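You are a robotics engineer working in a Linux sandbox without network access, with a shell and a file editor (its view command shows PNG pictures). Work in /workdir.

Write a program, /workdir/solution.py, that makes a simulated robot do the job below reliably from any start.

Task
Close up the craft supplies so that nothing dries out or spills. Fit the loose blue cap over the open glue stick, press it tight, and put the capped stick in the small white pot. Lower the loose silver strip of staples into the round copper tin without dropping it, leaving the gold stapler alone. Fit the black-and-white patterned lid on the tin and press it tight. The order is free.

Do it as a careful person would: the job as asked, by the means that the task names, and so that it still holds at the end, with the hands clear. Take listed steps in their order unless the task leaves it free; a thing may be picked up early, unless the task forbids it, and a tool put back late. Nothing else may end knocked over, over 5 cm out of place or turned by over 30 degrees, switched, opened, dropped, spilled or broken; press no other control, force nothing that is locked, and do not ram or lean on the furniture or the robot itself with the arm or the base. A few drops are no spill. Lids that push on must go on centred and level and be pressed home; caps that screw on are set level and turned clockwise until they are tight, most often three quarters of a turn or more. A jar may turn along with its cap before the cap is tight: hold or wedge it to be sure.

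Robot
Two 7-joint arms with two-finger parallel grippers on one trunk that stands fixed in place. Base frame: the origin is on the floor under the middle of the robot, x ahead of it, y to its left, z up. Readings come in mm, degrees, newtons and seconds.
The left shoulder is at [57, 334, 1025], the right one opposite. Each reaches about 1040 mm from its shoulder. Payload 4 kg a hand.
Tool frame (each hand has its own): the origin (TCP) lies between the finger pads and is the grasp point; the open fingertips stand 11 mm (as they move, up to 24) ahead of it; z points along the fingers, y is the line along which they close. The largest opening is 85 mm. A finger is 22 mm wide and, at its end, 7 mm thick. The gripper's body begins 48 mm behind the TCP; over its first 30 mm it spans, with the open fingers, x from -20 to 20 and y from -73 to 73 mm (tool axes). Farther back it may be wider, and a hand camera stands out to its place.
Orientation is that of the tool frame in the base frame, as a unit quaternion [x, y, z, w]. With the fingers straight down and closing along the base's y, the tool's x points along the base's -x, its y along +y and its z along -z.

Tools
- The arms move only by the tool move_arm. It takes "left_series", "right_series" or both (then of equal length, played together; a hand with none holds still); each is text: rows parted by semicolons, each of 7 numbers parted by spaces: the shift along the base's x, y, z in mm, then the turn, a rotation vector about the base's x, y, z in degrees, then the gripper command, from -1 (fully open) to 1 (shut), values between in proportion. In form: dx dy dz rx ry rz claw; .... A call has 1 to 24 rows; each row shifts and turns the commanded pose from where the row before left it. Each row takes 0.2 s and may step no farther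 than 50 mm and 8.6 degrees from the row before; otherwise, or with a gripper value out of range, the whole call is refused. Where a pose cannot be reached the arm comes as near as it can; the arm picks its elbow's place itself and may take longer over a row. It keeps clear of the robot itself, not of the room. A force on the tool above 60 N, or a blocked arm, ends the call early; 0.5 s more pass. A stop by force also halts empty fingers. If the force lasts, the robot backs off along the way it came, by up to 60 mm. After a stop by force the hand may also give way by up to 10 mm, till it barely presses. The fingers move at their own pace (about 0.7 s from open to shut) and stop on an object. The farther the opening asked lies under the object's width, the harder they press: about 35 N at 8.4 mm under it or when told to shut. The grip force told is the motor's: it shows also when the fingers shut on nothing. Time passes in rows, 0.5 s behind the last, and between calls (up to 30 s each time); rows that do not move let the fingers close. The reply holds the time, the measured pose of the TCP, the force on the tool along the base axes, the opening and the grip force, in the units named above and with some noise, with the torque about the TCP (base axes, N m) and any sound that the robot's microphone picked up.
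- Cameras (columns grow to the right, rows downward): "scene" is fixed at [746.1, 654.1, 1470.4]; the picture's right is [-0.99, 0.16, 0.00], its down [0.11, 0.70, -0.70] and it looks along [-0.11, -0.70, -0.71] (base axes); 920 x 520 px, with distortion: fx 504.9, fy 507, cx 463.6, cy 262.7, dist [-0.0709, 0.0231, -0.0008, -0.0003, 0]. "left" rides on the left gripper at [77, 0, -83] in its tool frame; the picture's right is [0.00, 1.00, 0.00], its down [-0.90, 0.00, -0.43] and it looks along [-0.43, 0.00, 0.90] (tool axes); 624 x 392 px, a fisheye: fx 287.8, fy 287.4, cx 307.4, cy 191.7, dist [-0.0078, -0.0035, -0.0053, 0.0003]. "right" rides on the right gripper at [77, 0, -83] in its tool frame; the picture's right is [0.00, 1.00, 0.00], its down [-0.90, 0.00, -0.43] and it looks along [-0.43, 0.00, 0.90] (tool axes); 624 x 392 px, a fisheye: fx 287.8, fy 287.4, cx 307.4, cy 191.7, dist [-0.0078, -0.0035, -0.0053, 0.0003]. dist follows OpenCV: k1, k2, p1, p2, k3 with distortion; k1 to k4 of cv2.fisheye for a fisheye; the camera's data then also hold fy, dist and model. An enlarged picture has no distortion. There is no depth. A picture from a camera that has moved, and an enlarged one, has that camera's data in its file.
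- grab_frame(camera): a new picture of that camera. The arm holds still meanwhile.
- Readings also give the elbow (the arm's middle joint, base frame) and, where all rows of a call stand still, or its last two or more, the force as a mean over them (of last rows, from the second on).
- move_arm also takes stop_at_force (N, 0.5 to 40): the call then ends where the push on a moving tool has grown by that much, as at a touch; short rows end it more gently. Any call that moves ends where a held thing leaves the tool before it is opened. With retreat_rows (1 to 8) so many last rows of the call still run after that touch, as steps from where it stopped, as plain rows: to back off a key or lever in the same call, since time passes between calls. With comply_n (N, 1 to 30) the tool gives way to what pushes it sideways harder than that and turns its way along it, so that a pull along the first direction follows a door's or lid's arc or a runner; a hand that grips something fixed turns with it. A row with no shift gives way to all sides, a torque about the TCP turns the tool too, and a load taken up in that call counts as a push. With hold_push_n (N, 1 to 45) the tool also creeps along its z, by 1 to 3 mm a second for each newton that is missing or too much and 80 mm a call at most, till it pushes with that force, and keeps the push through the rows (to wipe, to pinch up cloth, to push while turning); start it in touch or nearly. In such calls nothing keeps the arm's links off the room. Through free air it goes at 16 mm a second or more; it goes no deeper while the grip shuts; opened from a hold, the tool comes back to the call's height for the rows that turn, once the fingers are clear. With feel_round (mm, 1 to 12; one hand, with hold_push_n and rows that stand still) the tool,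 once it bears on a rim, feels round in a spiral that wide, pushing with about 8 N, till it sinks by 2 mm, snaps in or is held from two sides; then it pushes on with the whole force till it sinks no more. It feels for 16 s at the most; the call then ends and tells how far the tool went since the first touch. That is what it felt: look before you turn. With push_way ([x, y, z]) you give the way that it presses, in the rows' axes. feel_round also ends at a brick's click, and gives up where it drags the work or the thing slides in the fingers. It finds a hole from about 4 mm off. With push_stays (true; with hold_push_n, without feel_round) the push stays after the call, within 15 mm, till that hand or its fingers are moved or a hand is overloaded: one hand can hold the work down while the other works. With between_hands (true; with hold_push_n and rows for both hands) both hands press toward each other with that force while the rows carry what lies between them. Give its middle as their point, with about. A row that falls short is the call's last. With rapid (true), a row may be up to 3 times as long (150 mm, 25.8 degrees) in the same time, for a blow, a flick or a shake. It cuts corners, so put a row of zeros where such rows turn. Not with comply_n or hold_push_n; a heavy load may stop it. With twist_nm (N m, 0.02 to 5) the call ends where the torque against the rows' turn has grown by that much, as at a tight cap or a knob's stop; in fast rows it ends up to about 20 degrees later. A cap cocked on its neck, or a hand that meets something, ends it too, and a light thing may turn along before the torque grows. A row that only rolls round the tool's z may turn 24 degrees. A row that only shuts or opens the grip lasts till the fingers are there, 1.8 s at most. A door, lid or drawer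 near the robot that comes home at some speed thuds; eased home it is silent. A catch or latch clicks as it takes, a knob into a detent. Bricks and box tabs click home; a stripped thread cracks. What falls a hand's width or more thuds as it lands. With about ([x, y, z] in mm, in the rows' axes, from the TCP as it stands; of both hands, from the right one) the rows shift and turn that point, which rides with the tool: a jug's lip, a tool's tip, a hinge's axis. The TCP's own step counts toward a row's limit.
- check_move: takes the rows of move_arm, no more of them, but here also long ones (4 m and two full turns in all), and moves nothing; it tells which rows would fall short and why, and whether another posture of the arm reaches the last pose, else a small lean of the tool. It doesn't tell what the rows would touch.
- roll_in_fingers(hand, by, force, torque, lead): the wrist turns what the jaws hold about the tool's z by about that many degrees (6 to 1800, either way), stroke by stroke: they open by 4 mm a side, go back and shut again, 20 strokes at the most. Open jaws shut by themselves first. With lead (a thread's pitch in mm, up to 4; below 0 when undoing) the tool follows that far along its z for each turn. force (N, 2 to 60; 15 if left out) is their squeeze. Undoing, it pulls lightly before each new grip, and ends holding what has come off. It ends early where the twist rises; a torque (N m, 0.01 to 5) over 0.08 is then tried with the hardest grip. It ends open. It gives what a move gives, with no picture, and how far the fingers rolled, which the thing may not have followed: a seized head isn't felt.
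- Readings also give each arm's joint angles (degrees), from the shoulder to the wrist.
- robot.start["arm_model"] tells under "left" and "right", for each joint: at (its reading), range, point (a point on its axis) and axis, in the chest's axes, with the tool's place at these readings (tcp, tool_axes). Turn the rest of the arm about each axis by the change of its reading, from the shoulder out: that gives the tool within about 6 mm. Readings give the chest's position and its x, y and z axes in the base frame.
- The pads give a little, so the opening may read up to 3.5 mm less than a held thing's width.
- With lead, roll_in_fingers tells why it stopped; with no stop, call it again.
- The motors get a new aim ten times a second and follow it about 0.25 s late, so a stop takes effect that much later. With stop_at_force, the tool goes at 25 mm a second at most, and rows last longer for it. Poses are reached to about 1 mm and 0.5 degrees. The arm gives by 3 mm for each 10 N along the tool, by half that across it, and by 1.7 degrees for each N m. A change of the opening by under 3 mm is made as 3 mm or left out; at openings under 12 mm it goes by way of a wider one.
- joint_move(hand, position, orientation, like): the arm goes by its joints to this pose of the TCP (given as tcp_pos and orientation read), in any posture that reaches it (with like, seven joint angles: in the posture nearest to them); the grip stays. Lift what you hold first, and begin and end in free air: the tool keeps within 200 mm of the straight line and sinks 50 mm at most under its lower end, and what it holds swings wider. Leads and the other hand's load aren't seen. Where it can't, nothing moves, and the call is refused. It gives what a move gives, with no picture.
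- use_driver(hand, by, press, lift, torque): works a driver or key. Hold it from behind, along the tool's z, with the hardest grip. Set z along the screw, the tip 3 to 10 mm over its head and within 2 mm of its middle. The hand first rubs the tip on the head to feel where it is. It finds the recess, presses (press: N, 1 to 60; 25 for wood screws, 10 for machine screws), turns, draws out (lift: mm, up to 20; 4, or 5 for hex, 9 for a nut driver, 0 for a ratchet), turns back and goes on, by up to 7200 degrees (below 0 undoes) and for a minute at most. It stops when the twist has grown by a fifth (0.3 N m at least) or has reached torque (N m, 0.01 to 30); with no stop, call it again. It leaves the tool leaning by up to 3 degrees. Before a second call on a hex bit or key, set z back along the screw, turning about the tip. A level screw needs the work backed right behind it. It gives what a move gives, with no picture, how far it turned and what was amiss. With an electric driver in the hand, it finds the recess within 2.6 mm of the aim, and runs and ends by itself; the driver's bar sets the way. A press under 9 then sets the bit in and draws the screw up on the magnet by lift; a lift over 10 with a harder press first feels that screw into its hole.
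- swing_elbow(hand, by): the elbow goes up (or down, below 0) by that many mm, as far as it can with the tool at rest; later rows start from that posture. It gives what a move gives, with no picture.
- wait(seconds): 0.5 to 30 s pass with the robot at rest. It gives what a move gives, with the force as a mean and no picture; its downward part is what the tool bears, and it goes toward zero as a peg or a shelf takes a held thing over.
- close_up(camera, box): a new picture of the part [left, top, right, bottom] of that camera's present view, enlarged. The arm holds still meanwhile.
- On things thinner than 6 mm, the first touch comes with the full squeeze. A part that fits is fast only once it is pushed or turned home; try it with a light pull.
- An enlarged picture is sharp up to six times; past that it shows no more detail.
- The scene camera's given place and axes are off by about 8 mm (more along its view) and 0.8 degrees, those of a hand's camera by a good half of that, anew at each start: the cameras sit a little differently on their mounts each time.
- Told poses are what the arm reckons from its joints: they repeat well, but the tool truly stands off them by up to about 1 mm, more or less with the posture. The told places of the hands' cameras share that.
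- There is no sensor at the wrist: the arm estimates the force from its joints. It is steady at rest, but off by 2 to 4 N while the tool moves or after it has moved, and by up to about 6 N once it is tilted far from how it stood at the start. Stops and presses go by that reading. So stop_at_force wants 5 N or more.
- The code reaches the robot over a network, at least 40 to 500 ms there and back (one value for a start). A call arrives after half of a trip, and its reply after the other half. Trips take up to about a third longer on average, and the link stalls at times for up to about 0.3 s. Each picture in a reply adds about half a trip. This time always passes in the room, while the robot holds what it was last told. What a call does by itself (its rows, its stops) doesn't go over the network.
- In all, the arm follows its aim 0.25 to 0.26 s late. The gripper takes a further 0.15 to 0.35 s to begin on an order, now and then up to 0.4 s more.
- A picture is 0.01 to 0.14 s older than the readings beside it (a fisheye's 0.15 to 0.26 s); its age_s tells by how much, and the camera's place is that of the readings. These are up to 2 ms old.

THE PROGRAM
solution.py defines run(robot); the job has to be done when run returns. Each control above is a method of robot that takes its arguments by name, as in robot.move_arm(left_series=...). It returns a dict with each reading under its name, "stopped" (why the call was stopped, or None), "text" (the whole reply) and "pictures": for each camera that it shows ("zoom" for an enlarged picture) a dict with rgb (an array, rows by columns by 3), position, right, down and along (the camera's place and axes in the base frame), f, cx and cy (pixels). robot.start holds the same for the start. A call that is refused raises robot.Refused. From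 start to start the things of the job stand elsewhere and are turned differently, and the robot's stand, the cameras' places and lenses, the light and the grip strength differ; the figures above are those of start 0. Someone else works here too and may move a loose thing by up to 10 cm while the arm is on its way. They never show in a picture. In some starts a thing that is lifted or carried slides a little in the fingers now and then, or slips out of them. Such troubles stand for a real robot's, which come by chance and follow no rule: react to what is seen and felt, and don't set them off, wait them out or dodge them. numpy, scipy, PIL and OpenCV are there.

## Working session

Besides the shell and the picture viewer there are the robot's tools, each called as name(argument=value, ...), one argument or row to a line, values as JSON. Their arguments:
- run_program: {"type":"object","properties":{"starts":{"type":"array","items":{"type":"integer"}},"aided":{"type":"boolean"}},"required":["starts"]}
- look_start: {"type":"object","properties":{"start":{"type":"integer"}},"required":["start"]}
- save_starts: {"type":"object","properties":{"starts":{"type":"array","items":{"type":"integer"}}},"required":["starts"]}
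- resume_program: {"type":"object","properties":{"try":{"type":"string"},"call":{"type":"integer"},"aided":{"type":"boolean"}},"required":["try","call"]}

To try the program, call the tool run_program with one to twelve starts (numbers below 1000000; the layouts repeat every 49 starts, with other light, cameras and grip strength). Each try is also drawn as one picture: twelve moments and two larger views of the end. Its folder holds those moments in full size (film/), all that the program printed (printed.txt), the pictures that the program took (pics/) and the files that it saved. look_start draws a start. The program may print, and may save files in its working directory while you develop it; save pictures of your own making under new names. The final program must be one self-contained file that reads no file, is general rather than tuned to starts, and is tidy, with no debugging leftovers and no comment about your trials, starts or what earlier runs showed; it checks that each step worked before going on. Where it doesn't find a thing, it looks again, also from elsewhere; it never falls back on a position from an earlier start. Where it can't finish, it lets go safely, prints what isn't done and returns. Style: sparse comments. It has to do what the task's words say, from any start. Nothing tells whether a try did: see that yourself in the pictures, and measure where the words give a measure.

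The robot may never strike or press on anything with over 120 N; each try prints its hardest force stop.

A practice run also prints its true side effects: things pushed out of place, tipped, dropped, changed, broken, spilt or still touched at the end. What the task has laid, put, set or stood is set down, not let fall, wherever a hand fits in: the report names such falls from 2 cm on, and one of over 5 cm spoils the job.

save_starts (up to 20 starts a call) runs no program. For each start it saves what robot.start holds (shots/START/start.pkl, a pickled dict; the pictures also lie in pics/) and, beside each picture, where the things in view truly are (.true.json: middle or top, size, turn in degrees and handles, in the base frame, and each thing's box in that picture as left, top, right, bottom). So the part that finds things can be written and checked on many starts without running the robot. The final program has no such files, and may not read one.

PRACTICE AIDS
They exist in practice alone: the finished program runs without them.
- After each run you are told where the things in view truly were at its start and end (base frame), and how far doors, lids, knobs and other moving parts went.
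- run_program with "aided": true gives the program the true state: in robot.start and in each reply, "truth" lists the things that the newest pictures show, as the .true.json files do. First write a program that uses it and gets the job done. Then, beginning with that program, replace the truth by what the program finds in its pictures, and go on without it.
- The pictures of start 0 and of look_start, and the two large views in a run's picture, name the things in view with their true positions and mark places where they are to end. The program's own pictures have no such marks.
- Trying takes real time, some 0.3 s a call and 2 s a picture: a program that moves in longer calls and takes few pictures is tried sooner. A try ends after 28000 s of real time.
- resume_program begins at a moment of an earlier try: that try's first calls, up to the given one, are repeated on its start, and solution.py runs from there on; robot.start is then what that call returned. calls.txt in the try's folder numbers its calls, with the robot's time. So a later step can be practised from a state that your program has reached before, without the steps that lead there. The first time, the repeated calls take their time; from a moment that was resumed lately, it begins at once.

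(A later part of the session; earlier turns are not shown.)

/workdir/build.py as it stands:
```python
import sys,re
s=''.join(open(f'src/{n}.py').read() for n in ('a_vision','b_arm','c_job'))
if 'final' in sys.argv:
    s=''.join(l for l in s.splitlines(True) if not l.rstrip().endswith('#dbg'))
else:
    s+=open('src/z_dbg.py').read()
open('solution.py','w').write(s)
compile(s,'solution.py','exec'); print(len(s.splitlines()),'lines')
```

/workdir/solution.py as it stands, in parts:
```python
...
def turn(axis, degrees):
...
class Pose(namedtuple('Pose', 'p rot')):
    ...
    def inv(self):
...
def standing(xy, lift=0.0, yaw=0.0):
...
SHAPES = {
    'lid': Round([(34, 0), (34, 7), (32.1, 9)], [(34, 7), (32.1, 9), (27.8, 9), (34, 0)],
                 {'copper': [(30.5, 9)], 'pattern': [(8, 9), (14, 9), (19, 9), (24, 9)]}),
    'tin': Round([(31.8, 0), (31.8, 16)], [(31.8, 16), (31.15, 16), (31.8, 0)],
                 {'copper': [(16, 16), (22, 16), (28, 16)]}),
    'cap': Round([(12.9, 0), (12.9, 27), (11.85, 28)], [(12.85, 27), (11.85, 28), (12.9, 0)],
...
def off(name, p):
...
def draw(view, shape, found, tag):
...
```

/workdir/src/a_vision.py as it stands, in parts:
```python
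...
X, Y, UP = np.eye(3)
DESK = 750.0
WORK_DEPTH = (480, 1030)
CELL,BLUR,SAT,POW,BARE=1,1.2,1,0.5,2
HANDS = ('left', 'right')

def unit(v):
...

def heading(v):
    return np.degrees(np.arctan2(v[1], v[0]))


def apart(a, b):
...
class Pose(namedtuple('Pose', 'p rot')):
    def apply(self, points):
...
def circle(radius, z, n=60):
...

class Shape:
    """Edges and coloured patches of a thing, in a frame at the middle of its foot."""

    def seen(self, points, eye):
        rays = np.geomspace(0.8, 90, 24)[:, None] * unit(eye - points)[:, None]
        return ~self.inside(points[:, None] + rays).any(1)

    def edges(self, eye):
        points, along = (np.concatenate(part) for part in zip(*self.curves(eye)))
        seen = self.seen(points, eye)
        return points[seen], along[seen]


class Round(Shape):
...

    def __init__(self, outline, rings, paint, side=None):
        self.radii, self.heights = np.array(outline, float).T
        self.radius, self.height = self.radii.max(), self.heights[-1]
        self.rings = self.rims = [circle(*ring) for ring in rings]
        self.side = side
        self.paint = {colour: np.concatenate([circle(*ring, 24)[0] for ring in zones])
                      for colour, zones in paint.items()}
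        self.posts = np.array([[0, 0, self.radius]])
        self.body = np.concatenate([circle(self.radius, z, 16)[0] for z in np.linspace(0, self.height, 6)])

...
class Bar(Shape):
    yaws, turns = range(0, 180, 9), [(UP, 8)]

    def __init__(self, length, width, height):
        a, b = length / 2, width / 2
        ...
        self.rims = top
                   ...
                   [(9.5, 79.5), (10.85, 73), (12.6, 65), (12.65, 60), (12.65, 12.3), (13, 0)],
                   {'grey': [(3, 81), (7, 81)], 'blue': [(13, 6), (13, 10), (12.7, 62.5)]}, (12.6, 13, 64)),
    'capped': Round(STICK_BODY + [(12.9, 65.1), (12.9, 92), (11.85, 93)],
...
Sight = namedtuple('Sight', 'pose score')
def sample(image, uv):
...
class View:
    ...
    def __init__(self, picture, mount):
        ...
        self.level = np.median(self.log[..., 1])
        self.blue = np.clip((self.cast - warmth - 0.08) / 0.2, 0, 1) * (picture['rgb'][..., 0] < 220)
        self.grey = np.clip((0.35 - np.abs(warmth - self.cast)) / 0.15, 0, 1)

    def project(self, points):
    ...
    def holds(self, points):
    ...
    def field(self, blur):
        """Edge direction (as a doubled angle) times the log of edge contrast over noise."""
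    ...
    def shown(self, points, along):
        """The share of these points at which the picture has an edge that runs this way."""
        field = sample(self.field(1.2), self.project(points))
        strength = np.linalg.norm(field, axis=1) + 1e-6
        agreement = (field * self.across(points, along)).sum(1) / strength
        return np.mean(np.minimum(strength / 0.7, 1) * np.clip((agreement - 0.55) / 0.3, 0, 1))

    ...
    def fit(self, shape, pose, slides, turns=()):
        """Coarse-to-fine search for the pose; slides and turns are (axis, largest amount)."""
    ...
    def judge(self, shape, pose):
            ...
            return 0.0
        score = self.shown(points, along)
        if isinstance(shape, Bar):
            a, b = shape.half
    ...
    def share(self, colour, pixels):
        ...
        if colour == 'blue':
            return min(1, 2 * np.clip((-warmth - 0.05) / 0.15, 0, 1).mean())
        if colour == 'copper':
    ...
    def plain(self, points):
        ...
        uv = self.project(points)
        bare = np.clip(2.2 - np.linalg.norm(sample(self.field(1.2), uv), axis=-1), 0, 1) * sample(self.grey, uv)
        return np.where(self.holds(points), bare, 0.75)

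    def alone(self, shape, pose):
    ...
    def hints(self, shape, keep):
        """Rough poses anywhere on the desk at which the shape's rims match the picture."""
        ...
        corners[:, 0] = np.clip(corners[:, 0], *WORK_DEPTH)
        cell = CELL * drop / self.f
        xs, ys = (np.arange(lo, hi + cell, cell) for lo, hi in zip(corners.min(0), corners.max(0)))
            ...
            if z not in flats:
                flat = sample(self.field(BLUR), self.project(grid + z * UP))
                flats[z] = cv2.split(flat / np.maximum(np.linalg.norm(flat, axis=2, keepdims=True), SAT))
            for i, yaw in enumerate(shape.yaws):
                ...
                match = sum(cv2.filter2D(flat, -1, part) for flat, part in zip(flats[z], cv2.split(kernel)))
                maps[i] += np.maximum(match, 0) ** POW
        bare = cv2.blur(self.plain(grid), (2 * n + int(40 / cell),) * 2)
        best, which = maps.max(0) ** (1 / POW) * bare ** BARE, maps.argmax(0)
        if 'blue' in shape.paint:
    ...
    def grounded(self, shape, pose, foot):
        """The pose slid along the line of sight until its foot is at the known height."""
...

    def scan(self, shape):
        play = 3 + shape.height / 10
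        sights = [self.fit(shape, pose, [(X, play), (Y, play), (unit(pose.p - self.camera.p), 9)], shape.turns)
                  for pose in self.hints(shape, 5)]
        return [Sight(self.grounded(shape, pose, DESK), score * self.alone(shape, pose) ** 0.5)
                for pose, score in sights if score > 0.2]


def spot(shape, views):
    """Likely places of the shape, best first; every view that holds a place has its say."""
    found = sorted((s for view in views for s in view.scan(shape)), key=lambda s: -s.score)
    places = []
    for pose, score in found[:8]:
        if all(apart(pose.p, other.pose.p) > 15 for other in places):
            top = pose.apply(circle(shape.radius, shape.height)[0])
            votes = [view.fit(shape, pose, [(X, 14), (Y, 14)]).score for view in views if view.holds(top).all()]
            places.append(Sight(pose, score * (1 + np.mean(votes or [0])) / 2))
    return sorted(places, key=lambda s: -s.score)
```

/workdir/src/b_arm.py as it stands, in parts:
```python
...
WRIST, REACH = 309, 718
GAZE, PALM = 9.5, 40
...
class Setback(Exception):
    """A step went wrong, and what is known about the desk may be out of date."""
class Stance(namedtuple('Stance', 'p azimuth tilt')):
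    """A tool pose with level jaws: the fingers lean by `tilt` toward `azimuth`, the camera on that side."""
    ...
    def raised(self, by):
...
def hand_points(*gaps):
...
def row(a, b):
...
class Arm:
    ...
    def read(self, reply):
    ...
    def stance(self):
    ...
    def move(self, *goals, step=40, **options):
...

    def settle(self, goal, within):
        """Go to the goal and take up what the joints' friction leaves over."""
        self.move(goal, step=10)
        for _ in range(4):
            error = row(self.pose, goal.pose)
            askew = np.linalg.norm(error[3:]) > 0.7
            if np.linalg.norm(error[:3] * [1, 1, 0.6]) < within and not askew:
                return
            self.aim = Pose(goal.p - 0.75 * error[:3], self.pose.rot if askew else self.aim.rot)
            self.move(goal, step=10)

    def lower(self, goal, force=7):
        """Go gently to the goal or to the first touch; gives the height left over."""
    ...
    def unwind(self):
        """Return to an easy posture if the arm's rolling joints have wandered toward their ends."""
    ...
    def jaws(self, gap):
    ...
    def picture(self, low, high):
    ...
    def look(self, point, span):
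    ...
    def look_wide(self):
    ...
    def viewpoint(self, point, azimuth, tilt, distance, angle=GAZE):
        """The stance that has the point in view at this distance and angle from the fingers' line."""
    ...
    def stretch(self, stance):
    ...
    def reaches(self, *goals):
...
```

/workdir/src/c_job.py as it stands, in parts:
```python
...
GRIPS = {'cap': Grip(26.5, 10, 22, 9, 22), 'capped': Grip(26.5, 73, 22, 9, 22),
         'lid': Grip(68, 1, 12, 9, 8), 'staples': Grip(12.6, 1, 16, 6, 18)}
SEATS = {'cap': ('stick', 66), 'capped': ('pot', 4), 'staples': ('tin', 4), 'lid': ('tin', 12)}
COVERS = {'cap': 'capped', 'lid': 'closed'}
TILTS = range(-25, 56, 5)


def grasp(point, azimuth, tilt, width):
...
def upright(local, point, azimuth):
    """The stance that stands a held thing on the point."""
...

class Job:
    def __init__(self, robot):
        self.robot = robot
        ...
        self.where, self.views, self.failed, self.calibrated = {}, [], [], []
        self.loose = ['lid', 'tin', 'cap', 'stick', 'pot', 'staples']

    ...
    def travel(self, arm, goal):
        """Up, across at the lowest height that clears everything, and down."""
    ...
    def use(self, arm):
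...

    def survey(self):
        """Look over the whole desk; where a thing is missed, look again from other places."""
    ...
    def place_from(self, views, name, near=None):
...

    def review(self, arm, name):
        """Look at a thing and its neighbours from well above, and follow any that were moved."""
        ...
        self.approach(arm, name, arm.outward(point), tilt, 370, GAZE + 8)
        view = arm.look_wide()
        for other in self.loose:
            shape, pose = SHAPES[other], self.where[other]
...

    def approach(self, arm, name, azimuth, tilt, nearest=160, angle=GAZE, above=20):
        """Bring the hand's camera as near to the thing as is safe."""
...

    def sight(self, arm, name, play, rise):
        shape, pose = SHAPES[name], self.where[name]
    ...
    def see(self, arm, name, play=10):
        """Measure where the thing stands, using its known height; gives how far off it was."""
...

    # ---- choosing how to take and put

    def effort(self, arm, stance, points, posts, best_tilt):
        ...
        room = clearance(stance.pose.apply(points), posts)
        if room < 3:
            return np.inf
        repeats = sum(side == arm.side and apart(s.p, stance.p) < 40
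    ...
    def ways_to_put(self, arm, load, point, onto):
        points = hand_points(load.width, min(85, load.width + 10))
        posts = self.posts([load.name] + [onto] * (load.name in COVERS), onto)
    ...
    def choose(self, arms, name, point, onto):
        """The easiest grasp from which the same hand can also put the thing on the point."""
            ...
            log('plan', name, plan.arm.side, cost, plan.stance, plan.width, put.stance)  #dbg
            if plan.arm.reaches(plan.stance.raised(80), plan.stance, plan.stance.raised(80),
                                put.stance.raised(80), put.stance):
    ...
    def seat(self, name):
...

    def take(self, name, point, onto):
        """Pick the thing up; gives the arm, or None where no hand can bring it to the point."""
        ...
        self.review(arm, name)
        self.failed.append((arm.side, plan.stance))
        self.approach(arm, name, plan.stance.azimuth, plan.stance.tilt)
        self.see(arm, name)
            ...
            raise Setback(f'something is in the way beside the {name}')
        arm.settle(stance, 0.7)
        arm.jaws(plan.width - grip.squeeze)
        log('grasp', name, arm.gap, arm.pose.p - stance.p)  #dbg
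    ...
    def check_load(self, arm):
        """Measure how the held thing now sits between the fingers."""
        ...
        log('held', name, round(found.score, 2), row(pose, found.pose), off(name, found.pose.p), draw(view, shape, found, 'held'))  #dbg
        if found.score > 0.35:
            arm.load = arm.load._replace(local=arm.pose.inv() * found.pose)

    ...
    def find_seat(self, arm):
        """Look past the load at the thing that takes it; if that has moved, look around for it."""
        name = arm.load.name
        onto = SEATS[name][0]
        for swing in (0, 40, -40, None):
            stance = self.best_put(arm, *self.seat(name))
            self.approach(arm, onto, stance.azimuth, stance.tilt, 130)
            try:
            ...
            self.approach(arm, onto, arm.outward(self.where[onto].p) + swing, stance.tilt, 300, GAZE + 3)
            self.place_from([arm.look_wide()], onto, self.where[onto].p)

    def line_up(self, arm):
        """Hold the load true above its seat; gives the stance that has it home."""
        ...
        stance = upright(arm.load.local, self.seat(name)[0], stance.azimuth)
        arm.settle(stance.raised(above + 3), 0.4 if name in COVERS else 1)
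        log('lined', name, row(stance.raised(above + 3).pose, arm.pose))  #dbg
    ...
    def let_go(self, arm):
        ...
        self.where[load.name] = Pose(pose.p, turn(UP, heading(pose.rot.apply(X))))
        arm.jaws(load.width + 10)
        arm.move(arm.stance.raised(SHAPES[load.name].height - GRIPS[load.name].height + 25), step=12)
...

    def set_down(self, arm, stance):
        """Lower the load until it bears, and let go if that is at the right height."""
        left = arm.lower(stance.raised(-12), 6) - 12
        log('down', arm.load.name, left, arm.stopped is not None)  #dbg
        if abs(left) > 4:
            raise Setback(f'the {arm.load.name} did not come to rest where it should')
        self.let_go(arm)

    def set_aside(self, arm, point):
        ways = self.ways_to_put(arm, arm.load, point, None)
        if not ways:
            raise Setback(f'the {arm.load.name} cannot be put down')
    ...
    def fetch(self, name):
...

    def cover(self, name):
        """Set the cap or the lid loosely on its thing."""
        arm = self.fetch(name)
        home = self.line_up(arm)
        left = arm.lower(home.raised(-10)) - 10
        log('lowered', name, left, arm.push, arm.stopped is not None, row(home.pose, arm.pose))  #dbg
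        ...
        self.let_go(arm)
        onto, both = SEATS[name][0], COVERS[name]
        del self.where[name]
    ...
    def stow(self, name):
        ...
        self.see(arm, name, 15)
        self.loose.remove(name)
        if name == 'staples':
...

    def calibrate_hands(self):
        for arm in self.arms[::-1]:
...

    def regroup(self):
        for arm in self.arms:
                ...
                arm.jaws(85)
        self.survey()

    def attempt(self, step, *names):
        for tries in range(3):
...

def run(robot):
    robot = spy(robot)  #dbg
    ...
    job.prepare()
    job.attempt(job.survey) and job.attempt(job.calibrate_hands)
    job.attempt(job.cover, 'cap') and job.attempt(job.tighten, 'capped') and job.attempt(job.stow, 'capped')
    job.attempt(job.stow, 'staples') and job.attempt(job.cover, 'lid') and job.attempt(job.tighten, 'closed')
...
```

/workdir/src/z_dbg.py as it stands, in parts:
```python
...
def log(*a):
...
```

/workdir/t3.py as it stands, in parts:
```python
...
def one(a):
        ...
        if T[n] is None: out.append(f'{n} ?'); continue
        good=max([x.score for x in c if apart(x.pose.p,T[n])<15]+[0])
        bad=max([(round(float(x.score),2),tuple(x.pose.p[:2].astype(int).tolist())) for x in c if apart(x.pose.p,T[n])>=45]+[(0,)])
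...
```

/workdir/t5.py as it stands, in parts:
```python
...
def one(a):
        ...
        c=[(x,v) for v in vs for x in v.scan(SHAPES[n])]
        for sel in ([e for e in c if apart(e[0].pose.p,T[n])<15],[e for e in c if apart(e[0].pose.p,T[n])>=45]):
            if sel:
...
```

```bash
cd /workdir && python3 - <<'EOF'
s=open('src/a_vision.py').read()
s=s.replace("CELL,BLUR,SAT,POW,BARE=1,1.2,1,0.5,2\n","")
s=s.replace("cell = CELL * drop","cell = 1.5 * drop").replace("self.field(BLUR)","self.field(1.2)").replace("keepdims=True), SAT)","keepdims=True), 1.4)")
s=s.replace("maps[i] += np.maximum(match, 0) ** POW","maps[i] += np.sqrt(np.maximum(match, 0))").replace("maps.max(0) ** (1 / POW) * bare ** BARE","maps.max(0) ** 2 * bare")
a=s.index("    def scan(self, shape):")
s=s[:a]+'''    def scan(self, shape):
        sights = [self.fit(shape, pose, [(X, 11), (Y, 11), (unit(pose.p - self.camera.p), 12)], shape.turns)
                  for pose in self.hints(shape, 6)]
        return [Sight(self.grounded(shape, pose, DESK), score ** 2 * self.alone(shape, pose) ** 0.5)
                for pose, score in sights if score > 0.4]


def spot(shape, views):
    """Likely places of the shape, best first; every view that holds a place has its say."""
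    found = sorted((s for view in views for s in view.scan(shape)), key=lambda s: -s.score)
    places = []
    for pose, score in found[:8]:
        if all(apart(pose.p, other.pose.p) > 25 for other in places):
            top = pose.apply(circle(shape.radius, shape.height)[0])
            votes = [view.fit(shape, pose, [(X, 20), (Y, 20), (UP, 8)]).score
                     for view in views if view.holds(top).all()]
            places.append(Sight(pose, score * (1 + np.mean(votes or [0]) ** 2) / 2))
    return sorted(places, key=lambda s: -s.score)
'''
s=s.replace("""class Shape:
    \"\"\"Edges and coloured patches of a thing, in a frame at the middle of its foot.\"\"\"
""","""class Shape:
    \"\"\"Edges and coloured patches of a thing, in a frame at the middle of its foot.\"\"\"
    clarity = 1
""")
s=s.replace("yaws, turns = range(0, 180, 9), [(UP, 8)]","yaws, turns, clarity = range(0, 180, 9), [(UP, 8)], 0.85")
s=s.replace("def __init__(self, outline, rings, paint, side=None):","def __init__(self, outline, rings, paint, side=None, clarity=1):").replace("        self.side = side\n","        self.side, self.clarity = side, clarity\n")
s=s.replace("(12.6, 13, 64)),","(12.6, 13, 64), 0.68),")
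s=s.replace("score = self.shown(points, along)\n","score = min(1, self.shown(points, along) / shape.clarity)\n")
open('src/a_vision.py','w').write(s)
EOF
sed -i 's/T\[n\])<15/T[n])<22/' t3.py; python3 t3.py
```

```text
008_0 11s lid 0.85 | tin 0.84 | cap 0.68 | sti 0.77 | pot 0.86/0.26 | sta 0.73/0.27
008_3 10s lid 0.82 | tin 0.82 | cap 0.78/0.16 | sti 0.70 | pot 0.93/0.33 | sta 0.63/0.27
008_7 11s lid 0.83 | tin 0.86 | cap 0.80/0.21 | sti 0.84/0.17 | pot 0.85/0.54 | sta 0.92/0.23
008_14 10s lid 0.85 | tin 0.88 | cap 0.74/0.20 | sti 0.78 | pot 0.85/0.61 | sta 0.75/0.52
008_29 10s lid 0.87 | tin 0.90 | cap 0.67/0.18 | sti 0.43 | pot 0.83/0.29 | sta 0.82/0.25
008_48 10s lid 0.84 | tin 0.89 | cap 0.69 | sti 0.49 | pot 0.82/0.41 | sta 0.94/0.30
014_9 10s lid 0.81 | tin 0.87 | cap 0.80/0.22 | sti 0.91 | pot 0.89/0.31 | sta 0.55/0.57 ((576, -515),) !!!
016_10 10s lid 0.85 | tin 0.82 | cap 0.82/0.22 | sti 0.44 | pot 0.92/0.51 | sta 0.91/0.25
016_11 11s lid 0.87 | tin 0.89 | cap 0.73/0.22 | sti 0.59 | pot 0.78/0.26 | sta 0.77/0.24
016_12 11s lid 0.88 | tin 0.90 | cap 0.77/0.16 | sti 0.91 | pot 0.86/0.41 | sta 0.84/0.28
016_13 11s lid 0.83 | tin 0.81 | cap 0.77/0.20 | sti 0.90/0.48 | pot 0.81/0.40 | sta 0.84/0.26
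016_15 11s lid 0.92 | tin 0.89 | cap 0.78/0.24 | sti 0.89 | pot 0.90/0.46 | sta 0.69/0.34
016_16 11s lid 0.89 | tin 0.89 | cap 0.79/0.20 | sti 0.32 ((945, 446),) !!! | pot 0.89/0.59 | sta 0.63/0.40
016_17 10s lid 0.85 | tin 0.83 | cap 0.72/0.20 | sti 0.60 | pot 0.91/0.22 | sta 0.86/0.51
016_18 10s lid 0.85 | tin 0.88 | cap 0.75/0.21 | sti 0.63 | pot 0.78/0.38 | sta 0.80/0.25
016_2 10s lid 0.75 | tin 0.88 | cap 0.73/0.19 | sti 0.82 | pot 0.78/0.52 | sta 0.69/0.25
016_4 10s lid 0.86 | tin 0.87 | cap 0.76/0.21 | sti 0.86 | pot 0.89/0.39 | sta 0.65/0.28
016_6 10s lid 0.87 | tin 0.88 | cap 0.74/0.22 | sti 0.86 | pot 0.89/0.42 | sta 0.89/0.31
016_8 8s lid 0.86 | tin 0.84 | cap 0.75 | sti 0.92 | pot 0.77/0.37 | sta 0.71/0.29
```

```bash
cd /workdir && sed -i 's/T\[n\])<15/T[n])<22/' t5.py && python3 t5.py staples,pot,stick 014_9 008_14 016_17 016_16
```

```text
(no output)
```

View /workdir/tmp/m.png

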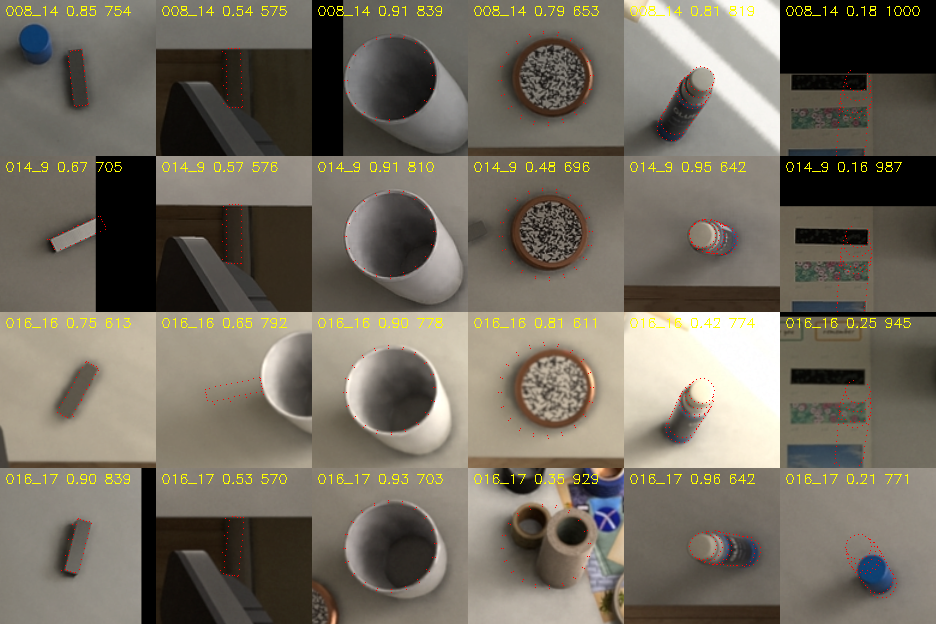

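```bash
cd /workdir && python3 - <<'EOF'
s=open('src/a_vision.py').read()
s=s.replace("np.mean(np.minimum(strength / 0.7, 1) * np.clip((agreement - 0.55) / 0.3, 0, 1))","np.mean(ramp(strength, 0.5, 1.1) * ramp(agreement, 0.55, 0.85))")
s=s.replace('''def heading(v):''','''def ramp(value, low, high):
    return np.clip((value - low) / (high - low), 0, 1)


def heading(v):''')
s=s.replace("""        self.blue = np.clip((self.cast - warmth - 0.08) / 0.2, 0, 1) * (picture['rgb'][..., 0] < 220)
        self.grey = np.clip((0.35 - np.abs(warmth - self.cast)) / 0.15, 0, 1)
""","""        self.blue = ramp(self.cast - warmth, 0.08, 0.28) * (picture['rgb'][..., 0] < 220)
        self.pale = ramp(np.abs(warmth - self.cast), 0.35, 0.2) * ramp(self.log[..., 1] - self.level, -0.8, -0.5)
""")
s=s.replace("""        bare = np.clip(2.2 - np.linalg.norm(sample(self.field(1.2), uv), axis=-1), 0, 1) * sample(self.grey, uv)
""","""        bare = ramp(np.linalg.norm(sample(self.field(1.2), uv), axis=-1), 2.2, 1.2) * sample(self.pale, uv)
""")
s=s.replace("2 * np.clip((-warmth - 0.05) / 0.15, 0, 1).mean()","2 * ramp(-warmth, 0.05, 0.2).mean()")
s=s.replace("(12.6, 13, 64), 0.68),","(12.6, 13, 64), 0.62),").replace("[(UP, 8)], 0.85","[(UP, 8)], 0.8")
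open('src/a_vision.py','w').write(s)
EOF
python3 t3.py pot,staples,stick,cap
```

```text
008_0 9s pot 0.86/0.26 | sta 0.85/0.28 | sti 0.89 | cap 0.67
008_3 9s pot 0.92/0.31 | sta 0.73/0.24 | sti 0.84 | cap 0.78
008_7 9s pot 0.82/0.53 | sta 0.93/0.36 | sti 0.87/0.19 | cap 0.80/0.19
008_14 9s pot 0.83/0.60 | sta 0.85/0.31 | sti 0.88 | cap 0.73/0.18
008_29 10s pot 0.80/0.27 | sta 0.93/0.27 | sti 0.47 | cap 0.67/0.18
008_48 9s pot 0.78/0.38 | sta 0.98/0.31 | sti 0.63 | cap 0.69
014_9 9s pot 0.86/0.29 | sta 0.64/0.25 | sti 0.94 | cap 0.80/0.19
016_10 9s pot 0.90/0.47 | sta 0.93/0.24 | sti 0.56/0.16 | cap 0.82/0.19
016_11 9s pot 0.77/0.25 | sta 0.91/0.26 | sti 0.59 | cap 0.73/0.20
016_12 9s pot 0.84/0.36 | sta 0.88/0.28 | sti 0.94 | cap 0.77/0.16
016_13 10s pot 0.78/0.37 | sta 0.86/0.27 | sti 0.92/0.54 | cap 0.77/0.19
016_15 10s pot 0.86/0.40 | sta 0.83/0.35 | sti 0.92 | cap 0.78/0.22
016_16 10s pot 0.87/0.57 | sta 0.64/0.26 | sti 0.35/0.19 ((971, -256),) !!! | cap 0.79/0.18
016_17 10s pot 0.90/0.21 | sta 0.92/0.26 | sti 0.60 | cap 0.72/0.17
016_18 9s pot 0.77/0.38 | sta 0.82/0.31 | sti 0.76 | cap 0.75/0.20
016_2 10s pot 0.74/0.50 | sta 0.80/0.22 | sti 0.86 | cap 0.73/0.19
016_4 10s pot 0.85/0.39 | sta 0.76/0.35 | sti 0.88 | cap 0.76/0.20
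016_6 10s pot 0.88/0.39 | sta 0.92/0.26 | sti 0.89 | cap 0.74/0.22
016_8 8s pot 0.75/0.34 | sta 0.84/0.28 | sti 0.95 | cap 0.74
```

```bash
cd /workdir && python3 - <<'EOF'
def sub(s,a,b):
    assert s.count(a)==1,(s.count(a),a)
    return s.replace(a,b)
def between(s,a,b,new):
    i=s.index(a); j=s.index(b,i)
    return s[:i]+new+s[j:]

s=open('src/b_arm.py').read()
s=between(s,"    def settle(self","    def lower(",'''    def settle(self, goal, within):
        """Come down on the goal, again and again until the joints' friction is allowed for."""
        self.move(goal, step=10)
        for _ in range(3):
            error = row(self.pose, goal.pose)
            askew = np.linalg.norm(error[3:]) > 0.7
            if np.linalg.norm(error[:3] * [1, 1, 0.5]) < within and not askew:
                return
            self.aim = Pose(goal.p - 0.8 * error[:3], self.pose.rot if askew else self.aim.rot)
            self.move(goal.raised(8), goal, step=10)

''')
open('src/b_arm.py','w').write(s)

s=open('src/c_job.py').read()
s=sub(s,"TILTS = range(-25, 56, 5)\n","TILTS = range(-25, 56, 5)\nRELEASE = 7\n")
s=sub(s,"class Job:\n",'''def overlap(a, pose_a, b, pose_b):
    return any(apart(pose_a.apply([x, y, 0]), pose_b.apply([u, v, 0])) < max(r, s) + 5
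               for x, y, r in SHAPES[a].posts for u, v, s in SHAPES[b].posts)


class Job:
''')
s=between(s,"    def survey(self):","    def review(",'''    def survey(self, names):
        """Look over the whole desk; where a thing is missed, look again from other places."""
        for x, shift in ((595, 0), (540, 130), (640, -130)):
            self.views = []
            for arm, ys in zip(self.arms, ((490, 230), (-290, -30))):
                self.use(arm)
                for y in ys:
                    self.travel(arm, Stance(np.array([x, y + shift, DESK + 320]), 0, 30))
                    self.views.append(arm.look_wide())
            missing = self.locate(self.views, names)
            if not missing:
                return
        raise Setback(f'cannot find: {", ".join(missing)}')

    def locate(self, views, names, within=np.inf):
        """Give each thing the best place that no other thing has; returns those not found."""
        missing = list(names)
        places = [(sight, name) for name in names for sight in spot(SHAPES[name], views) if sight.score > 0.3
                  and (name not in self.where or apart(sight.pose.p, self.where[name].p) < within)]
        for (pose, score), name in sorted(places, key=lambda place: -place[0].score):
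            if name in missing and not any(overlap(name, pose, other, self.where[other])
                                           for other in self.where if other not in missing):
                self.where[name] = standing(pose.p, 0, heading(pose.rot.apply(X)))
                missing.remove(name)
                log('spot', name, round(score, 2), pose.p[:2].round(), off(name, pose.p))  #dbg
        return missing

''')
s=between(s,"        view = arm.look_wide()\n        for other in self.loose","    def approach(",'''        view, moved = arm.look_wide(), []
        for other in self.loose:
            shape, pose = SHAPES[other], self.where.get(other)
            if pose and view.holds(pose.apply(shape.body)).all():
                found = view.fit(shape, pose, [(X, 8), (Y, 8)], shape.turns)
                log('review', other, round(found.score, 2), off(other, found.pose.p)) if found.score < 0.7 else 0  #dbg
                if found.score > 0.6:
                    self.where[other] = found.pose
                else:
                    moved.append(other)
        self.locate([view], moved, 140)
        arm.unwind()

''')
s=between(s,"    def sight(self","    # ---- choosing how",'''    def see(self, arm, name, play=10, rise=3):
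        """Measure where the thing stands from a close picture, using its known height."""
        shape, pose = SHAPES[name], self.where[name]
        view = arm.look(pose.p + 0.8 * shape.height * UP, shape.radius + play + 8)
        ray = unit(pose.p + shape.height * UP - view.camera.p)
        found = view.fit(shape, pose, [(X, play), (Y, play), (ray, rise * (name != 'staples'))], shape.turns)
        log('see', name, arm.side, round(found.score, 2), found.pose.p, off(name, view.grounded(shape, found.pose, pose.p[2]).p), draw(view, shape, found, name))  #dbg
        if found.score < 0.55:
            raise Setback(f'the {name} is not where it was')
        self.where[name] = view.grounded(shape, found.pose, pose.p[2])
        return view, found.pose

    def calibrate(self, arm):
        """Find how the camera sits on the hand, from views of one thing from several sides."""
        name = min(COVERS, key=lambda n: apart(self.where[n].p, arm.shoulder))
        height, outward = SHAPES[name].height, arm.outward(self.where[name].p)
        self.use(arm)
        told, local = [], []
        for swing, tilt, distance, angle in ((0, 25, 300, GAZE), (45, 30, 200, GAZE), (40, 30, 200, PALM),
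                                             (0, 45, 200, PALM), (-45, 30, 200, GAZE), (-40, 30, 200, PALM)):
            top = self.where[name].p + height * UP
            if arm.stretch(arm.viewpoint(top, outward + swing, tilt, distance + 40, angle)) > REACH:
                swing, tilt = swing / 2, tilt + 12
            self.approach(arm, name, outward + swing, tilt, distance, angle, 110)
            view, pose = self.see(arm, name, 16 if told else 26, 20)
            told.append(view.told)
            local.append(view.camera.inv().apply(pose.p + height * UP))
        rays = unit(np.array(local))

        def misfit(v):
            mount, top = Pose(v[:3], turn(v[3:6], 1)), [v[7], v[8], DESK + height]
            errors = np.array([(t * mount).inv().apply(top) for t in told]) - (1 + v[6]) * np.array(local)
            ranges = (errors * rays).sum(1)
            aside = errors - ranges[:, None] * rays
            return np.concatenate([aside.ravel() / 0.25, ranges, v[:7] / [4, 4, 7, 0.4, 0.4, 0.4, 0.007]])

        best = least_squares(misfit, [0] * 7 + list(self.where[name].p[:2]))
        log('calib', arm.side, best.x, np.abs(best.fun[:18]).max() * .25, np.abs(best.fun[18:24]).max())  #dbg
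        if np.abs(best.fun).max() > 5:
            raise Setback(f'the views of the {name} disagree')
        arm.mount = Pose(best.x[:3], turn(best.x[3:6], 1))
        self.calibrated.append(arm)

''')
s=sub(s,"        if room < 3:\n","        if room < 2.5:\n")
s=sub(s,"hand_points(load.width, min(85, load.width + 10))","hand_points(load.width, load.width + RELEASE)")
s=sub(s,"arm.jaws(load.width + 10)","arm.jaws(load.width + RELEASE)")
s=sub(s,"            if plan.arm.reaches(plan.stance.raised(80), plan.stance, plan.stance.raised(80),","            self.use(plan.arm)\n            if plan.arm.reaches(plan.stance.raised(80), plan.stance, plan.stance.raised(80),")
s=between(s,"    def take(self","        self.failed.append((arm.side, plan.stance))\n        self.travel(arm, plan.stance.raised(SHAPES",'''    def size_up(self, name, point, onto):
        """Choose a grasp and confirm it from close by; None where no hand can bring the thing to the point."""
        for _ in range(3):
            plan = self.choose(self.arms, name, point, onto)
            if not plan:
                return None
            arm = plan.arm
            if onto and apart(point, self.where[name].p) > 130:
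                self.review(arm, onto)
            self.review(arm, name)
            point = self.seat(name)[0] if onto else point
            plan = self.choose([arm], name, point, onto)
            if plan:
                self.failed.append((arm.side, plan.stance))
                self.approach(arm, name, plan.stance.azimuth, plan.stance.tilt)
                self.see(arm, name)
                self.failed.pop()
                plan = self.choose([arm], name, point, onto)
            if plan:
                return plan
        return None

    def take(self, name, point, onto):
        """Pick the thing up; gives the arm, or None where no hand can bring it to the point."""
        plan = self.size_up(name, point, onto)
        if not plan:
            return None
        arm, grip = plan.arm, GRIPS[name]
''')
s=sub(s,"        arm.settle(stance, 0.7)\n","        arm.settle(stance, 0.9)\n")
s=sub(s,"0.4 if name in COVERS else 1)","0.55 if name in COVERS else 1)")
s=sub(s,"            self.place_from([arm.look_wide()], onto, self.where[onto].p)","            self.locate([arm.look_wide()], [onto], 140)")
s=sub(s,"        if found.score > 0.35:\n","        if found.score > 0.45:\n")
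s=between(s,"    def set_down(self","    def set_aside(",'''    def set_down(self, arm, stance):
        """Lower the load until it bears, and let go if that is at the right height."""
        left = arm.lower(stance.raised(-12)) - 12
        log('down', arm.load.name, left, arm.stopped is not None, row(stance.pose, arm.pose))  #dbg
        if abs(left) > 3.5:
            arm.move(stance.raised(left + 15), step=10)
            return False
        self.let_go(arm)
        return True

''')
s=sub(s,'''        name = arm.load.name
        self.set_down(arm, ways[0].stance)
''','''        name = arm.load.name
        self.check_load(arm)
        if not self.set_down(arm, upright(arm.load.local, point, ways[0].stance.azimuth)):
            raise Setback(f'the {name} cannot be put down')
''')
s=between(s,"    def cover(self","        onto, both = SEATS",'''    def deliver(self, name):
        arm = self.fetch(name)
        if not any(self.set_down(arm, self.line_up(arm)) for _ in range(3)):
            raise Setback(f'the {name} did not come to rest where it should')
        return arm

    def cover(self, name):
        """Set the cap or the lid loosely on its thing."""
        self.deliver(name)
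''')
s=between(s,'''        arm = self.fetch(name)
        self.set_down(arm, self.line_up(arm))
''',"        self.loose.remove(name)",'''        arm, onto = self.deliver(name), SEATS[name][0]
        self.approach(arm, name, *arm.stance[1:], 190)
        self.see(arm, name, 15)
        self.see(arm, onto)
        if apart(self.where[name].p, self.where[onto].p) > 20:
            raise Setback(f'the {name} is not in the {onto}')
''')
s=between(s,"    def calibrate_hands(","    def regroup(",'''    def get_bearings(self):
        if len(self.calibrated) < 2:
            self.survey(list(COVERS))
        for arm in self.arms[::-1]:
            if arm not in self.calibrated:
                self.calibrate(arm)
        self.survey(self.loose)

''')
s=between(s,"        self.survey()\n\n    def attempt","def run(",'''
    def attempt(self, step, name):
        for _ in range(4):
            log('=====', step.__name__, name)  #dbg
            try:
                if self.unsure:
                    self.regroup()
                    self.get_bearings()
                    self.unsure = False
                step(name)
                return True
            except (Setback, self.robot.Refused) as trouble:
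                self.unsure = True
                print(trouble)
                log('!!!!!', trouble)  #dbg
        return False


''')
s=sub(s,"    job.attempt(job.survey) and job.attempt(job.calibrate_hands)\n","")
s=sub(s,"        self.loose = ['lid',","        self.unsure = True\n        self.loose = ['lid',")
open('src/c_job.py','w').write(s)
EOF
python3 build.py && python3 -m pyflakes solution.py 2>&1 | head
cat > show.sh <<'EOF'
#!/bin/bash
# compact view of a run's log
grep -v "plan\|  press \| see \|heard\|spot\|lined\|grasp\|pitch\|  ->" runs/$1/log.txt | cut -c1-${2:-120}
EOF
chmod +x show.sh
```

```text
1132 lines
python3.13: No module named pyflakes
```

run_program(
  starts=[5,9,15,16],
  aided=true,
)

```text
start 5: the program ran to its end; ended at 338 s after 264 calls; force stops 0; side effects: none; picture: runs/017_start5/film.png
truly, at the start (base frame, mm): glue stick middle [652.0, 12.0, 790.0], turned -71.0 degrees; white cup top [846.0, 11.0, 754.0], turned 176.0 degrees; staple strip middle [819.0, -127.0, 753.0], turned 122.0 degrees; copper tin top [720.0, 202.0, 751.0], turned -7.0 degrees; round copper tin middle [720.0, 202.0, 758.0], turned -7.0 degrees
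truly, at the end (base frame, mm): glue stick middle [845.0, 11.0, 794.0], turned -66.0 degrees; white cup top [846.0, 11.0, 754.0], turned 176.0 degrees; copper tin top [719.0, 202.0, 751.0], turned -6.0 degrees; round copper tin middle [719.0, 202.0, 758.0], turned -6.0 degrees; patterned tin lid middle [719.0, 202.0, 765.0], turned -81.0 degrees
truly, parts that move: bead page marker turns from -100 (shut) to 100 (open) degrees: 0.4 at the start, 0.4 to 0.4 on the way, 0.4 at the end; bead page marker turns from -100 (shut) to 100 (open) degrees: 0.4 at the start, 0.4 to 0.4 on the way, 0.4 at the end; squared page turns from 0 (shut) to 180 (open) degrees: 180 at the start, 180 to 180 on the way, 180 at the end; journal front cover turns from 0 (shut) to 180 (open) degrees: 180 at the start, 180 to 180 on the way, 180 at the end; checked page turns from 0 (shut) to 180 (open) degrees: -0 at the start, -0 to -0 on the way, -0 at the end

start 9: the program ran to its end; ended at 299 s after 255 calls; force stops 0; side effects: none; picture: runs/017_start9/film.png
truly, at the start (base frame, mm): glue stick middle [640.0, -208.0, 790.0], turned -31.0 degrees; white cup top [805.0, -95.0, 754.0], turned 45.0 degrees; staple strip middle [712.0, 171.0, 753.0], turned -65.0 degrees; copper tin top [840.0, 174.0, 751.0], turned 148.0 degrees; round copper tin middle [840.0, 174.0, 758.0], turned 148.0 degrees
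truly, at the end (base frame, mm): glue stick middle [805.0, -97.0, 794.0], turned -24.0 degrees; white cup top [805.0, -95.0, 754.0], turned 45.0 degrees; staple strip middle [840.0, 173.0, 757.0], turned -11.0 degrees; copper tin top [840.0, 172.0, 751.0], turned 148.0 degrees; round copper tin middle [840.0, 172.0, 758.0], turned 148.0 degrees
truly, parts that move: bead page marker turns from -100 (shut) to 100 (open) degrees: 0.4 at the start, 0.4 to 0.4 on the way, 0.4 at the end; bead page marker turns from -100 (shut) to 100 (open) degrees: 0.4 at the start, 0.4 to 0.4 on the way, 0.4 at the end; squared page turns from 0 (shut) to 180 (open) degrees: 180 at the start, 180 to 180 on the way, 180 at the end; bead page marker turns from -100 (shut) to 100 (open) degrees: 0.4 at the start, 0.4 to 0.4 on the way, 0.4 at the end; journal front cover turns from 0 (shut) to 180 (open) degrees: 180 at the start, 180 to 180 on the way, 180 at the end

start 15: the program ran to its end; ended at 537 s after 325 calls; force stops 0; side effects: none; picture: runs/017_start15/film.png
truly, at the start (base frame, mm): glue stick middle [730.0, -182.0, 790.0], turned 175.0 degrees; white cup top [800.0, -82.0, 754.0], turned -176.0 degrees; staple strip middle [633.0, -294.0, 753.0], turned -19.0 degrees; copper tin top [822.0, 197.0, 751.0], turned 108.0 degrees; round copper tin middle [822.0, 197.0, 758.0], turned 108.0 degrees; patterned tin lid middle [660.0, -16.0, 754.0], turned -90.0 degrees; glue cap middle [780.0, -240.0, 764.0], turned -90.0 degrees; small white pot middle [800.0, -82.0, 785.0], turned -176.0 degrees
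truly, at the end (base frame, mm): glue stick middle [800.0, -84.0, 794.0], turned -179.0 degrees; white cup top [800.0, -82.0, 754.0], turned -176.0 degrees; staple strip middle [661.0, -389.0, 753.0], turned -26.0 degrees; copper tin top [822.0, 197.0, 751.0], turned 108.0 degrees; round copper tin middle [822.0, 197.0, 758.0], turned 108.0 degrees
truly, parts that move: bead page marker turns from -100 (shut) to 100 (open) degrees: 0.4 at the start, 0.4 to 0.4 on the way, 0.4 at the end; bead page marker turns from -100 (shut) to 100 (open) degrees: 0.4 at the start, 0.4 to 0.4 on the way, 0.4 at the end; bead page marker turns from -100 (shut) to 100 (open) degrees: 0.4 at the start, 0.4 to 0.4 on the way, 0.4 at the end
the staples is not where it was
cannot find: pot
cannot find: pot
cannot find: pot

start 16: the program ran to its end; ended at 563 s after 390 calls; force stops 0; side effects: none; picture: runs/017_start16/film.png
truly, at the start (base frame, mm): glue stick middle [773.0, -376.0, 790.0], turned -50.0 degrees; staple strip middle [612.0, -204.0, 753.0], turned 150.0 degrees; copper tin top [632.0, 254.0, 751.0], turned 175.0 degrees; round copper tin middle [632.0, 254.0, 758.0], turned 175.0 degrees; patterned tin lid middle [610.0, 17.0, 754.0], turned -90.0 degrees
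truly, at the end (base frame, mm): glue stick middle [775.0, -154.0, 794.0], turned -32.0 degrees; white cup top [776.0, -154.0, 754.0], turned 33.0 degrees; staple strip middle [632.0, 253.0, 757.0], turned 172.0 degrees; copper tin top [633.0, 253.0, 751.0], turned 175.0 degrees; round copper tin middle [633.0, 253.0, 758.0], turned 175.0 degrees; patterned tin lid middle [718.0, 302.0, 754.0], turned -63.0 degrees
truly, parts that move: bead page marker turns from -100 (shut) to 100 (open) degrees: 0.4 at the start, 0.4 to 0.4 on the way, 0.4 at the end; bead page marker turns from -100 (shut) to 100 (open) degrees: 0.4 at the start, 0.4 to 0.4 on the way, 0.4 at the end; bead page marker turns from -100 (shut) to 100 (open) degrees: 0.4 at the start, 0.4 to 0.4 on the way, 0.4 at the end
the lid did not come to rest where it should
the lid is out of reach
cannot find: pot
the lid is out of reach
```

```bash
cd /workdir; ./show.sh 017_start16 140; echo; ./show.sh 017_start15 140 | sed -n '/stow staples/,$p'; grep -h "down \|calib\|touch" runs/017_start{5,9,15}/log.txt | cut -c1-130
```

```text
6 19s ===== cover cap
40 68s calib right [ -1.89   2.55   0.92   0.04   0.1   -0.18  -0.   609.63  16.11] 0.36 0.42
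60 96s calib left [ -2.88   1.29  -0.51  -0.33  -0.15   0.1   -0.   609.5   15.59] 0.18 0.75
78 133s review stick 0.59 err[ 0.5 -5. ] tilt0 z[750.0, 831.0]
78 133s review staples 0.61 err[-1.2 -2.8] tilt0 z[750.0, 756.0]
104 164s held cap 0.96 [-0.52 -0.28 -0.73  0.    0.    0.  ] err[-1.2 -1.1] tilt0 z[844.0, 872.0]
109 172s down cap -0.43 True [-0.19  0.13 -0.43 -0.2  -0.1   0.27]
112 177s ===== tighten capped
119 185s touch capped 1.17 0.40 <[ 774. -378.  869.] az-4 t20>
128 194s pressed capped True [ 0.86 -0.42 -0.13]
130 197s ===== stow capped
137 205s review staples 0.61 err[ 0.1 -2.5] tilt0 z[750.0, 756.0]
159 230s held capped 0.94 [ 0.4  -0.19 -0.1   0.    0.    0.  ] err[ 0.1 -0.9] tilt0 z[900.0, 928.0]
161 236s down capped 0.00 True [ 1.26 -0.7   0.    0.19  0.07  0.32]
169 245s ===== stow staples
178 258s review lid 0.00 err[-8.4 -1.3] tilt0 z[750.0, 759.0]
201 286s held staples 0.94 [-0.71 -0.63  0.14  0.    0.    0.  ] err[-0.8 -1.7] tilt0 z[780.0, 786.0]
204 291s down staples -0.36 True [ 0.36 -0.91 -0.36 -0.12  0.   -0.28]
212 300s ===== cover lid
243 334s held lid 0.93 [-0.31 -1.09  0.3   0.    0.    0.  ] err[-0.3 -1.4] tilt0 z[780.0, 790.0]
245 337s down lid 3.80 True [-0.05 -0.18  3.8   0.11  0.27  0.01]
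254 345s held lid 0.90 [0.38 0.08 0.17 0.   0.   0.  ] err[-0.4 -1.1] tilt0 z[780.0, 789.0]
257 350s down lid 4.17 True [ 0.17 -0.2   4.17  0.06 -0.3   0.15]
266 358s held lid 0.91 [-0.15  0.11  0.3   0.    0.    0.  ] err[ 0.1 -1.9] tilt1 z[779.0, 789.0]
268 361s down lid 4.57 True [ 0.38 -0.05  4.57 -0.15  0.06  0.26]
269 362s !!!!! the lid did not come to rest where it should
269 362s ===== cover lid
273 367s held lid 0.92 [-0.36  0.09 -0.59  0.    0.    0.  ] err[-0.  -0.8] tilt0 z[764.0, 774.0]
274 370s down lid -0.22 True [-1.1   0.68 -0.22  0.27 -0.05 -0.49]
307 421s !!!!! the lid is out of reach
307 421s ===== cover lid
325 454s unwind right [104.6 -57.5  55.4 110.5  62.1  92.1 -49.5]
356 504s !!!!! cannot find: pot
356 504s ===== cover lid
388 554s !!!!! the lid is out of reach

160 220s ===== stow staples
169 234s review lid 0.17 err[0. 1.] tilt0 z[750.0, 759.0]
177 241s !!!!! the staples is not where it was
177 241s ===== stow staples
226 326s !!!!! cannot find: pot
226 326s ===== stow staples
274 419s !!!!! cannot find: pot
274 419s ===== stow staples
292 463s unwind right [106.4 -58.1  55.1 110.   62.1  93.5 -50.4]
323 523s !!!!! cannot find: pot
39 60s calib right [   1.36   -0.46    1.91    0.09   -0.18   -0.01   -0.01  779.18 -240.45] 0.26 0.66
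59 88s calib left [ -1.18  -2.9   -1.62   0.1   -0.17   0.17  -0.   746.63  87.44] 0.26 0.61
108 155s down cap -0.48 True [-0.16  0.17 -0.48 -0.04  0.03  0.11]
118 168s touch capped 1.87 0.60 <[653.  14. 869.] az30 t20>
162 219s down capped -0.00 True [ 0.82  0.19 -0.   -0.15 -0.01 -0.21]
203 270s down staples -0.20 True [ 0.57 -0.63 -0.2  -0.15 -0.17  0.11]
241 310s down lid -0.27 True [ 1.45 -0.13 -0.27  0.17  0.07  0.06]
252 323s touch closed 0.17 -0.70 <[724. 199. 797.] az-11 t20>
40 58s calib right [  -1.65    0.85    5.3    -0.17    0.07   -0.16   -0.01  778.71 -238.19] 0.44 0.71
60 81s calib left [ -3.02  -3.88  -6.34  -0.12   0.16  -0.22  -0.   716.26  89.18] 0.31 0.36
106 141s down cap -1.29 True [-0.05 -0.05 -1.29 -0.09 -0.08 -0.27]
116 153s touch capped 0.57 1.30 <[ 641. -207.  869.] az12 t20>
156 195s down capped -1.06 True [ 1.39  0.74 -1.06  0.07  0.45  0.06]
194 234s down staples 0.30 True [ 0.8   1.32  0.3   0.15 -0.07 -0.09]
233 272s down lid -0.33 True [ 0.74 -0.37 -0.33 -0.35 -0.15  0.05]
244 286s touch closed -0.31 -0.50 <[839. 172. 797.] az-11 t25>
39 62s calib right [  2.22  -1.17 -13.24  -0.32   0.    -0.07  -0.   662.06 -16.6 ] 0.16 0.36
59 90s calib left [  4.46   0.1  -16.64  -0.14  -0.1    0.11  -0.   659.9  -15.22] 0.14 0.22
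103 156s down cap -0.30 True [ 0.05  0.21 -0.3   0.07  0.07 -0.1 ]
113 170s touch capped 1.37 3.00 <[ 734. -182.  869.] az12 t20>
152 212s down capped -0.30 True [ 0.74  0.52 -0.3  -0.03  0.29  0.03]
```

```bash
cd /workdir && sed -n '/===== cover lid/,$p' runs/017_start16/log.txt | grep -v "plan\|heard" | head -34 | cut -c1-150; ls runs/017_start16/v2[3-6]*; python3 mont.py tmp/m.png 4 0.5 $(ls runs/017_start16/v2[3-6]*| head -8)
```

```text
212 300s ===== cover lid
223 312s see lid left 0.92 [609.2   15.56 749.47] err[-0.8 -1.4] tilt0 z[750.0, 759.0]
227 315s see lid left 0.96 [609.35  15.72 750.  ] err[-0.6 -1.3] tilt0 z[750.0, 759.0]
234 325s grasp lid 67.20 [0.27 0.09 0.52]
239 330s see tin left 1.00 [631.66 252.4  750.49] err[-0.3 -1.6] tilt0 z[750.0, 766.0]
243 334s    pitch 0.93 [ 0.   -0.23 -0.  ]
243 334s held lid 0.93 [-0.31 -1.09  0.3   0.    0.    0.  ] err[-0.3 -1.4] tilt0 z[780.0, 790.0]
244 336s lined lid [-0.25  0.02 -0.3   0.1   0.27  0.12]
245 337s down lid 3.80 True [-0.05 -0.18  3.8   0.11  0.27  0.01]
250 342s see tin left 1.00 [631.42 252.21 750.67] err[-0.6 -1.8] tilt0 z[750.0, 766.0]
254 345s    pitch 0.91 [-0.39 -0.63 -0.07]
254 345s held lid 0.90 [0.38 0.08 0.17 0.   0.   0.  ] err[-0.4 -1.1] tilt0 z[780.0, 789.0]
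256 348s lined lid [-0.13 -0.2   0.07  0.07 -0.3   0.03]
257 350s down lid 4.17 True [ 0.17 -0.2   4.17  0.06 -0.3   0.15]
262 354s see tin left 1.00 [631.47 251.96 750.34] err[-0.5 -2. ] tilt0 z[750.0, 766.0]
266 358s    pitch 0.92 [-0.   -0.63  0.  ]
266 358s held lid 0.91 [-0.15  0.11  0.3   0.    0.    0.  ] err[ 0.1 -1.9] tilt1 z[779.0, 789.0]
267 360s lined lid [-0.52 -0.05 -0.23 -0.24  0.29  0.14]
268 361s down lid 4.57 True [ 0.38 -0.05  4.57 -0.15  0.06  0.26]
269 362s !!!!! the lid did not come to rest where it should
269 362s ===== cover lid
273 367s    pitch 0.92 [-0.   -0.23  0.  ]
273 367s held lid 0.92 [-0.36  0.09 -0.59  0.    0.    0.  ] err[-0.  -0.8] tilt0 z[764.0, 774.0]
274 370s down lid -0.22 True [-1.1   0.68 -0.22  0.27 -0.05 -0.49]
291 395s spot tin 0.89 [633. 252.] err[-0.3 -1. ] tilt0 z[750.0, 766.0]
291 395s spot lid 0.87 [717. 301.] err[-0.7 -0.6] tilt0 z[750.0, 759.0]
307 421s spot tin 0.88 [632. 253.] err[-1.  -0.2] tilt0 z[750.0, 766.0]
307 421s spot lid 0.86 [717. 301.] err[-0.9 -1.2] tilt0 z[750.0, 759.0]
307 421s spot pot 0.37 [692. 270.] err[-84.5 423.6] tilt0 z[750.0, 820.0]
307 421s !!!!! the lid is out of reach
307 421s ===== cover lid
323 448s spot tin 0.90 [633. 252.] err[-0.4 -0.9] tilt0 z[750.0, 766.0]
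323 448s spot lid 0.87 [718. 301.] err[-0.2 -0.7] tilt0 z[750.0, 759.0]
325 454s unwind right [104.6 -57.5  55.4 110.5  62.1  92.1 -49.5]
runs/017_start16/v239_tin.jpg
runs/017_start16/v243_held.jpg
runs/017_start16/v250_tin.jpg
runs/017_start16/v254_held.jpg
runs/017_start16/v262_tin.jpg
runs/017_start16/v266_held.jpg
```

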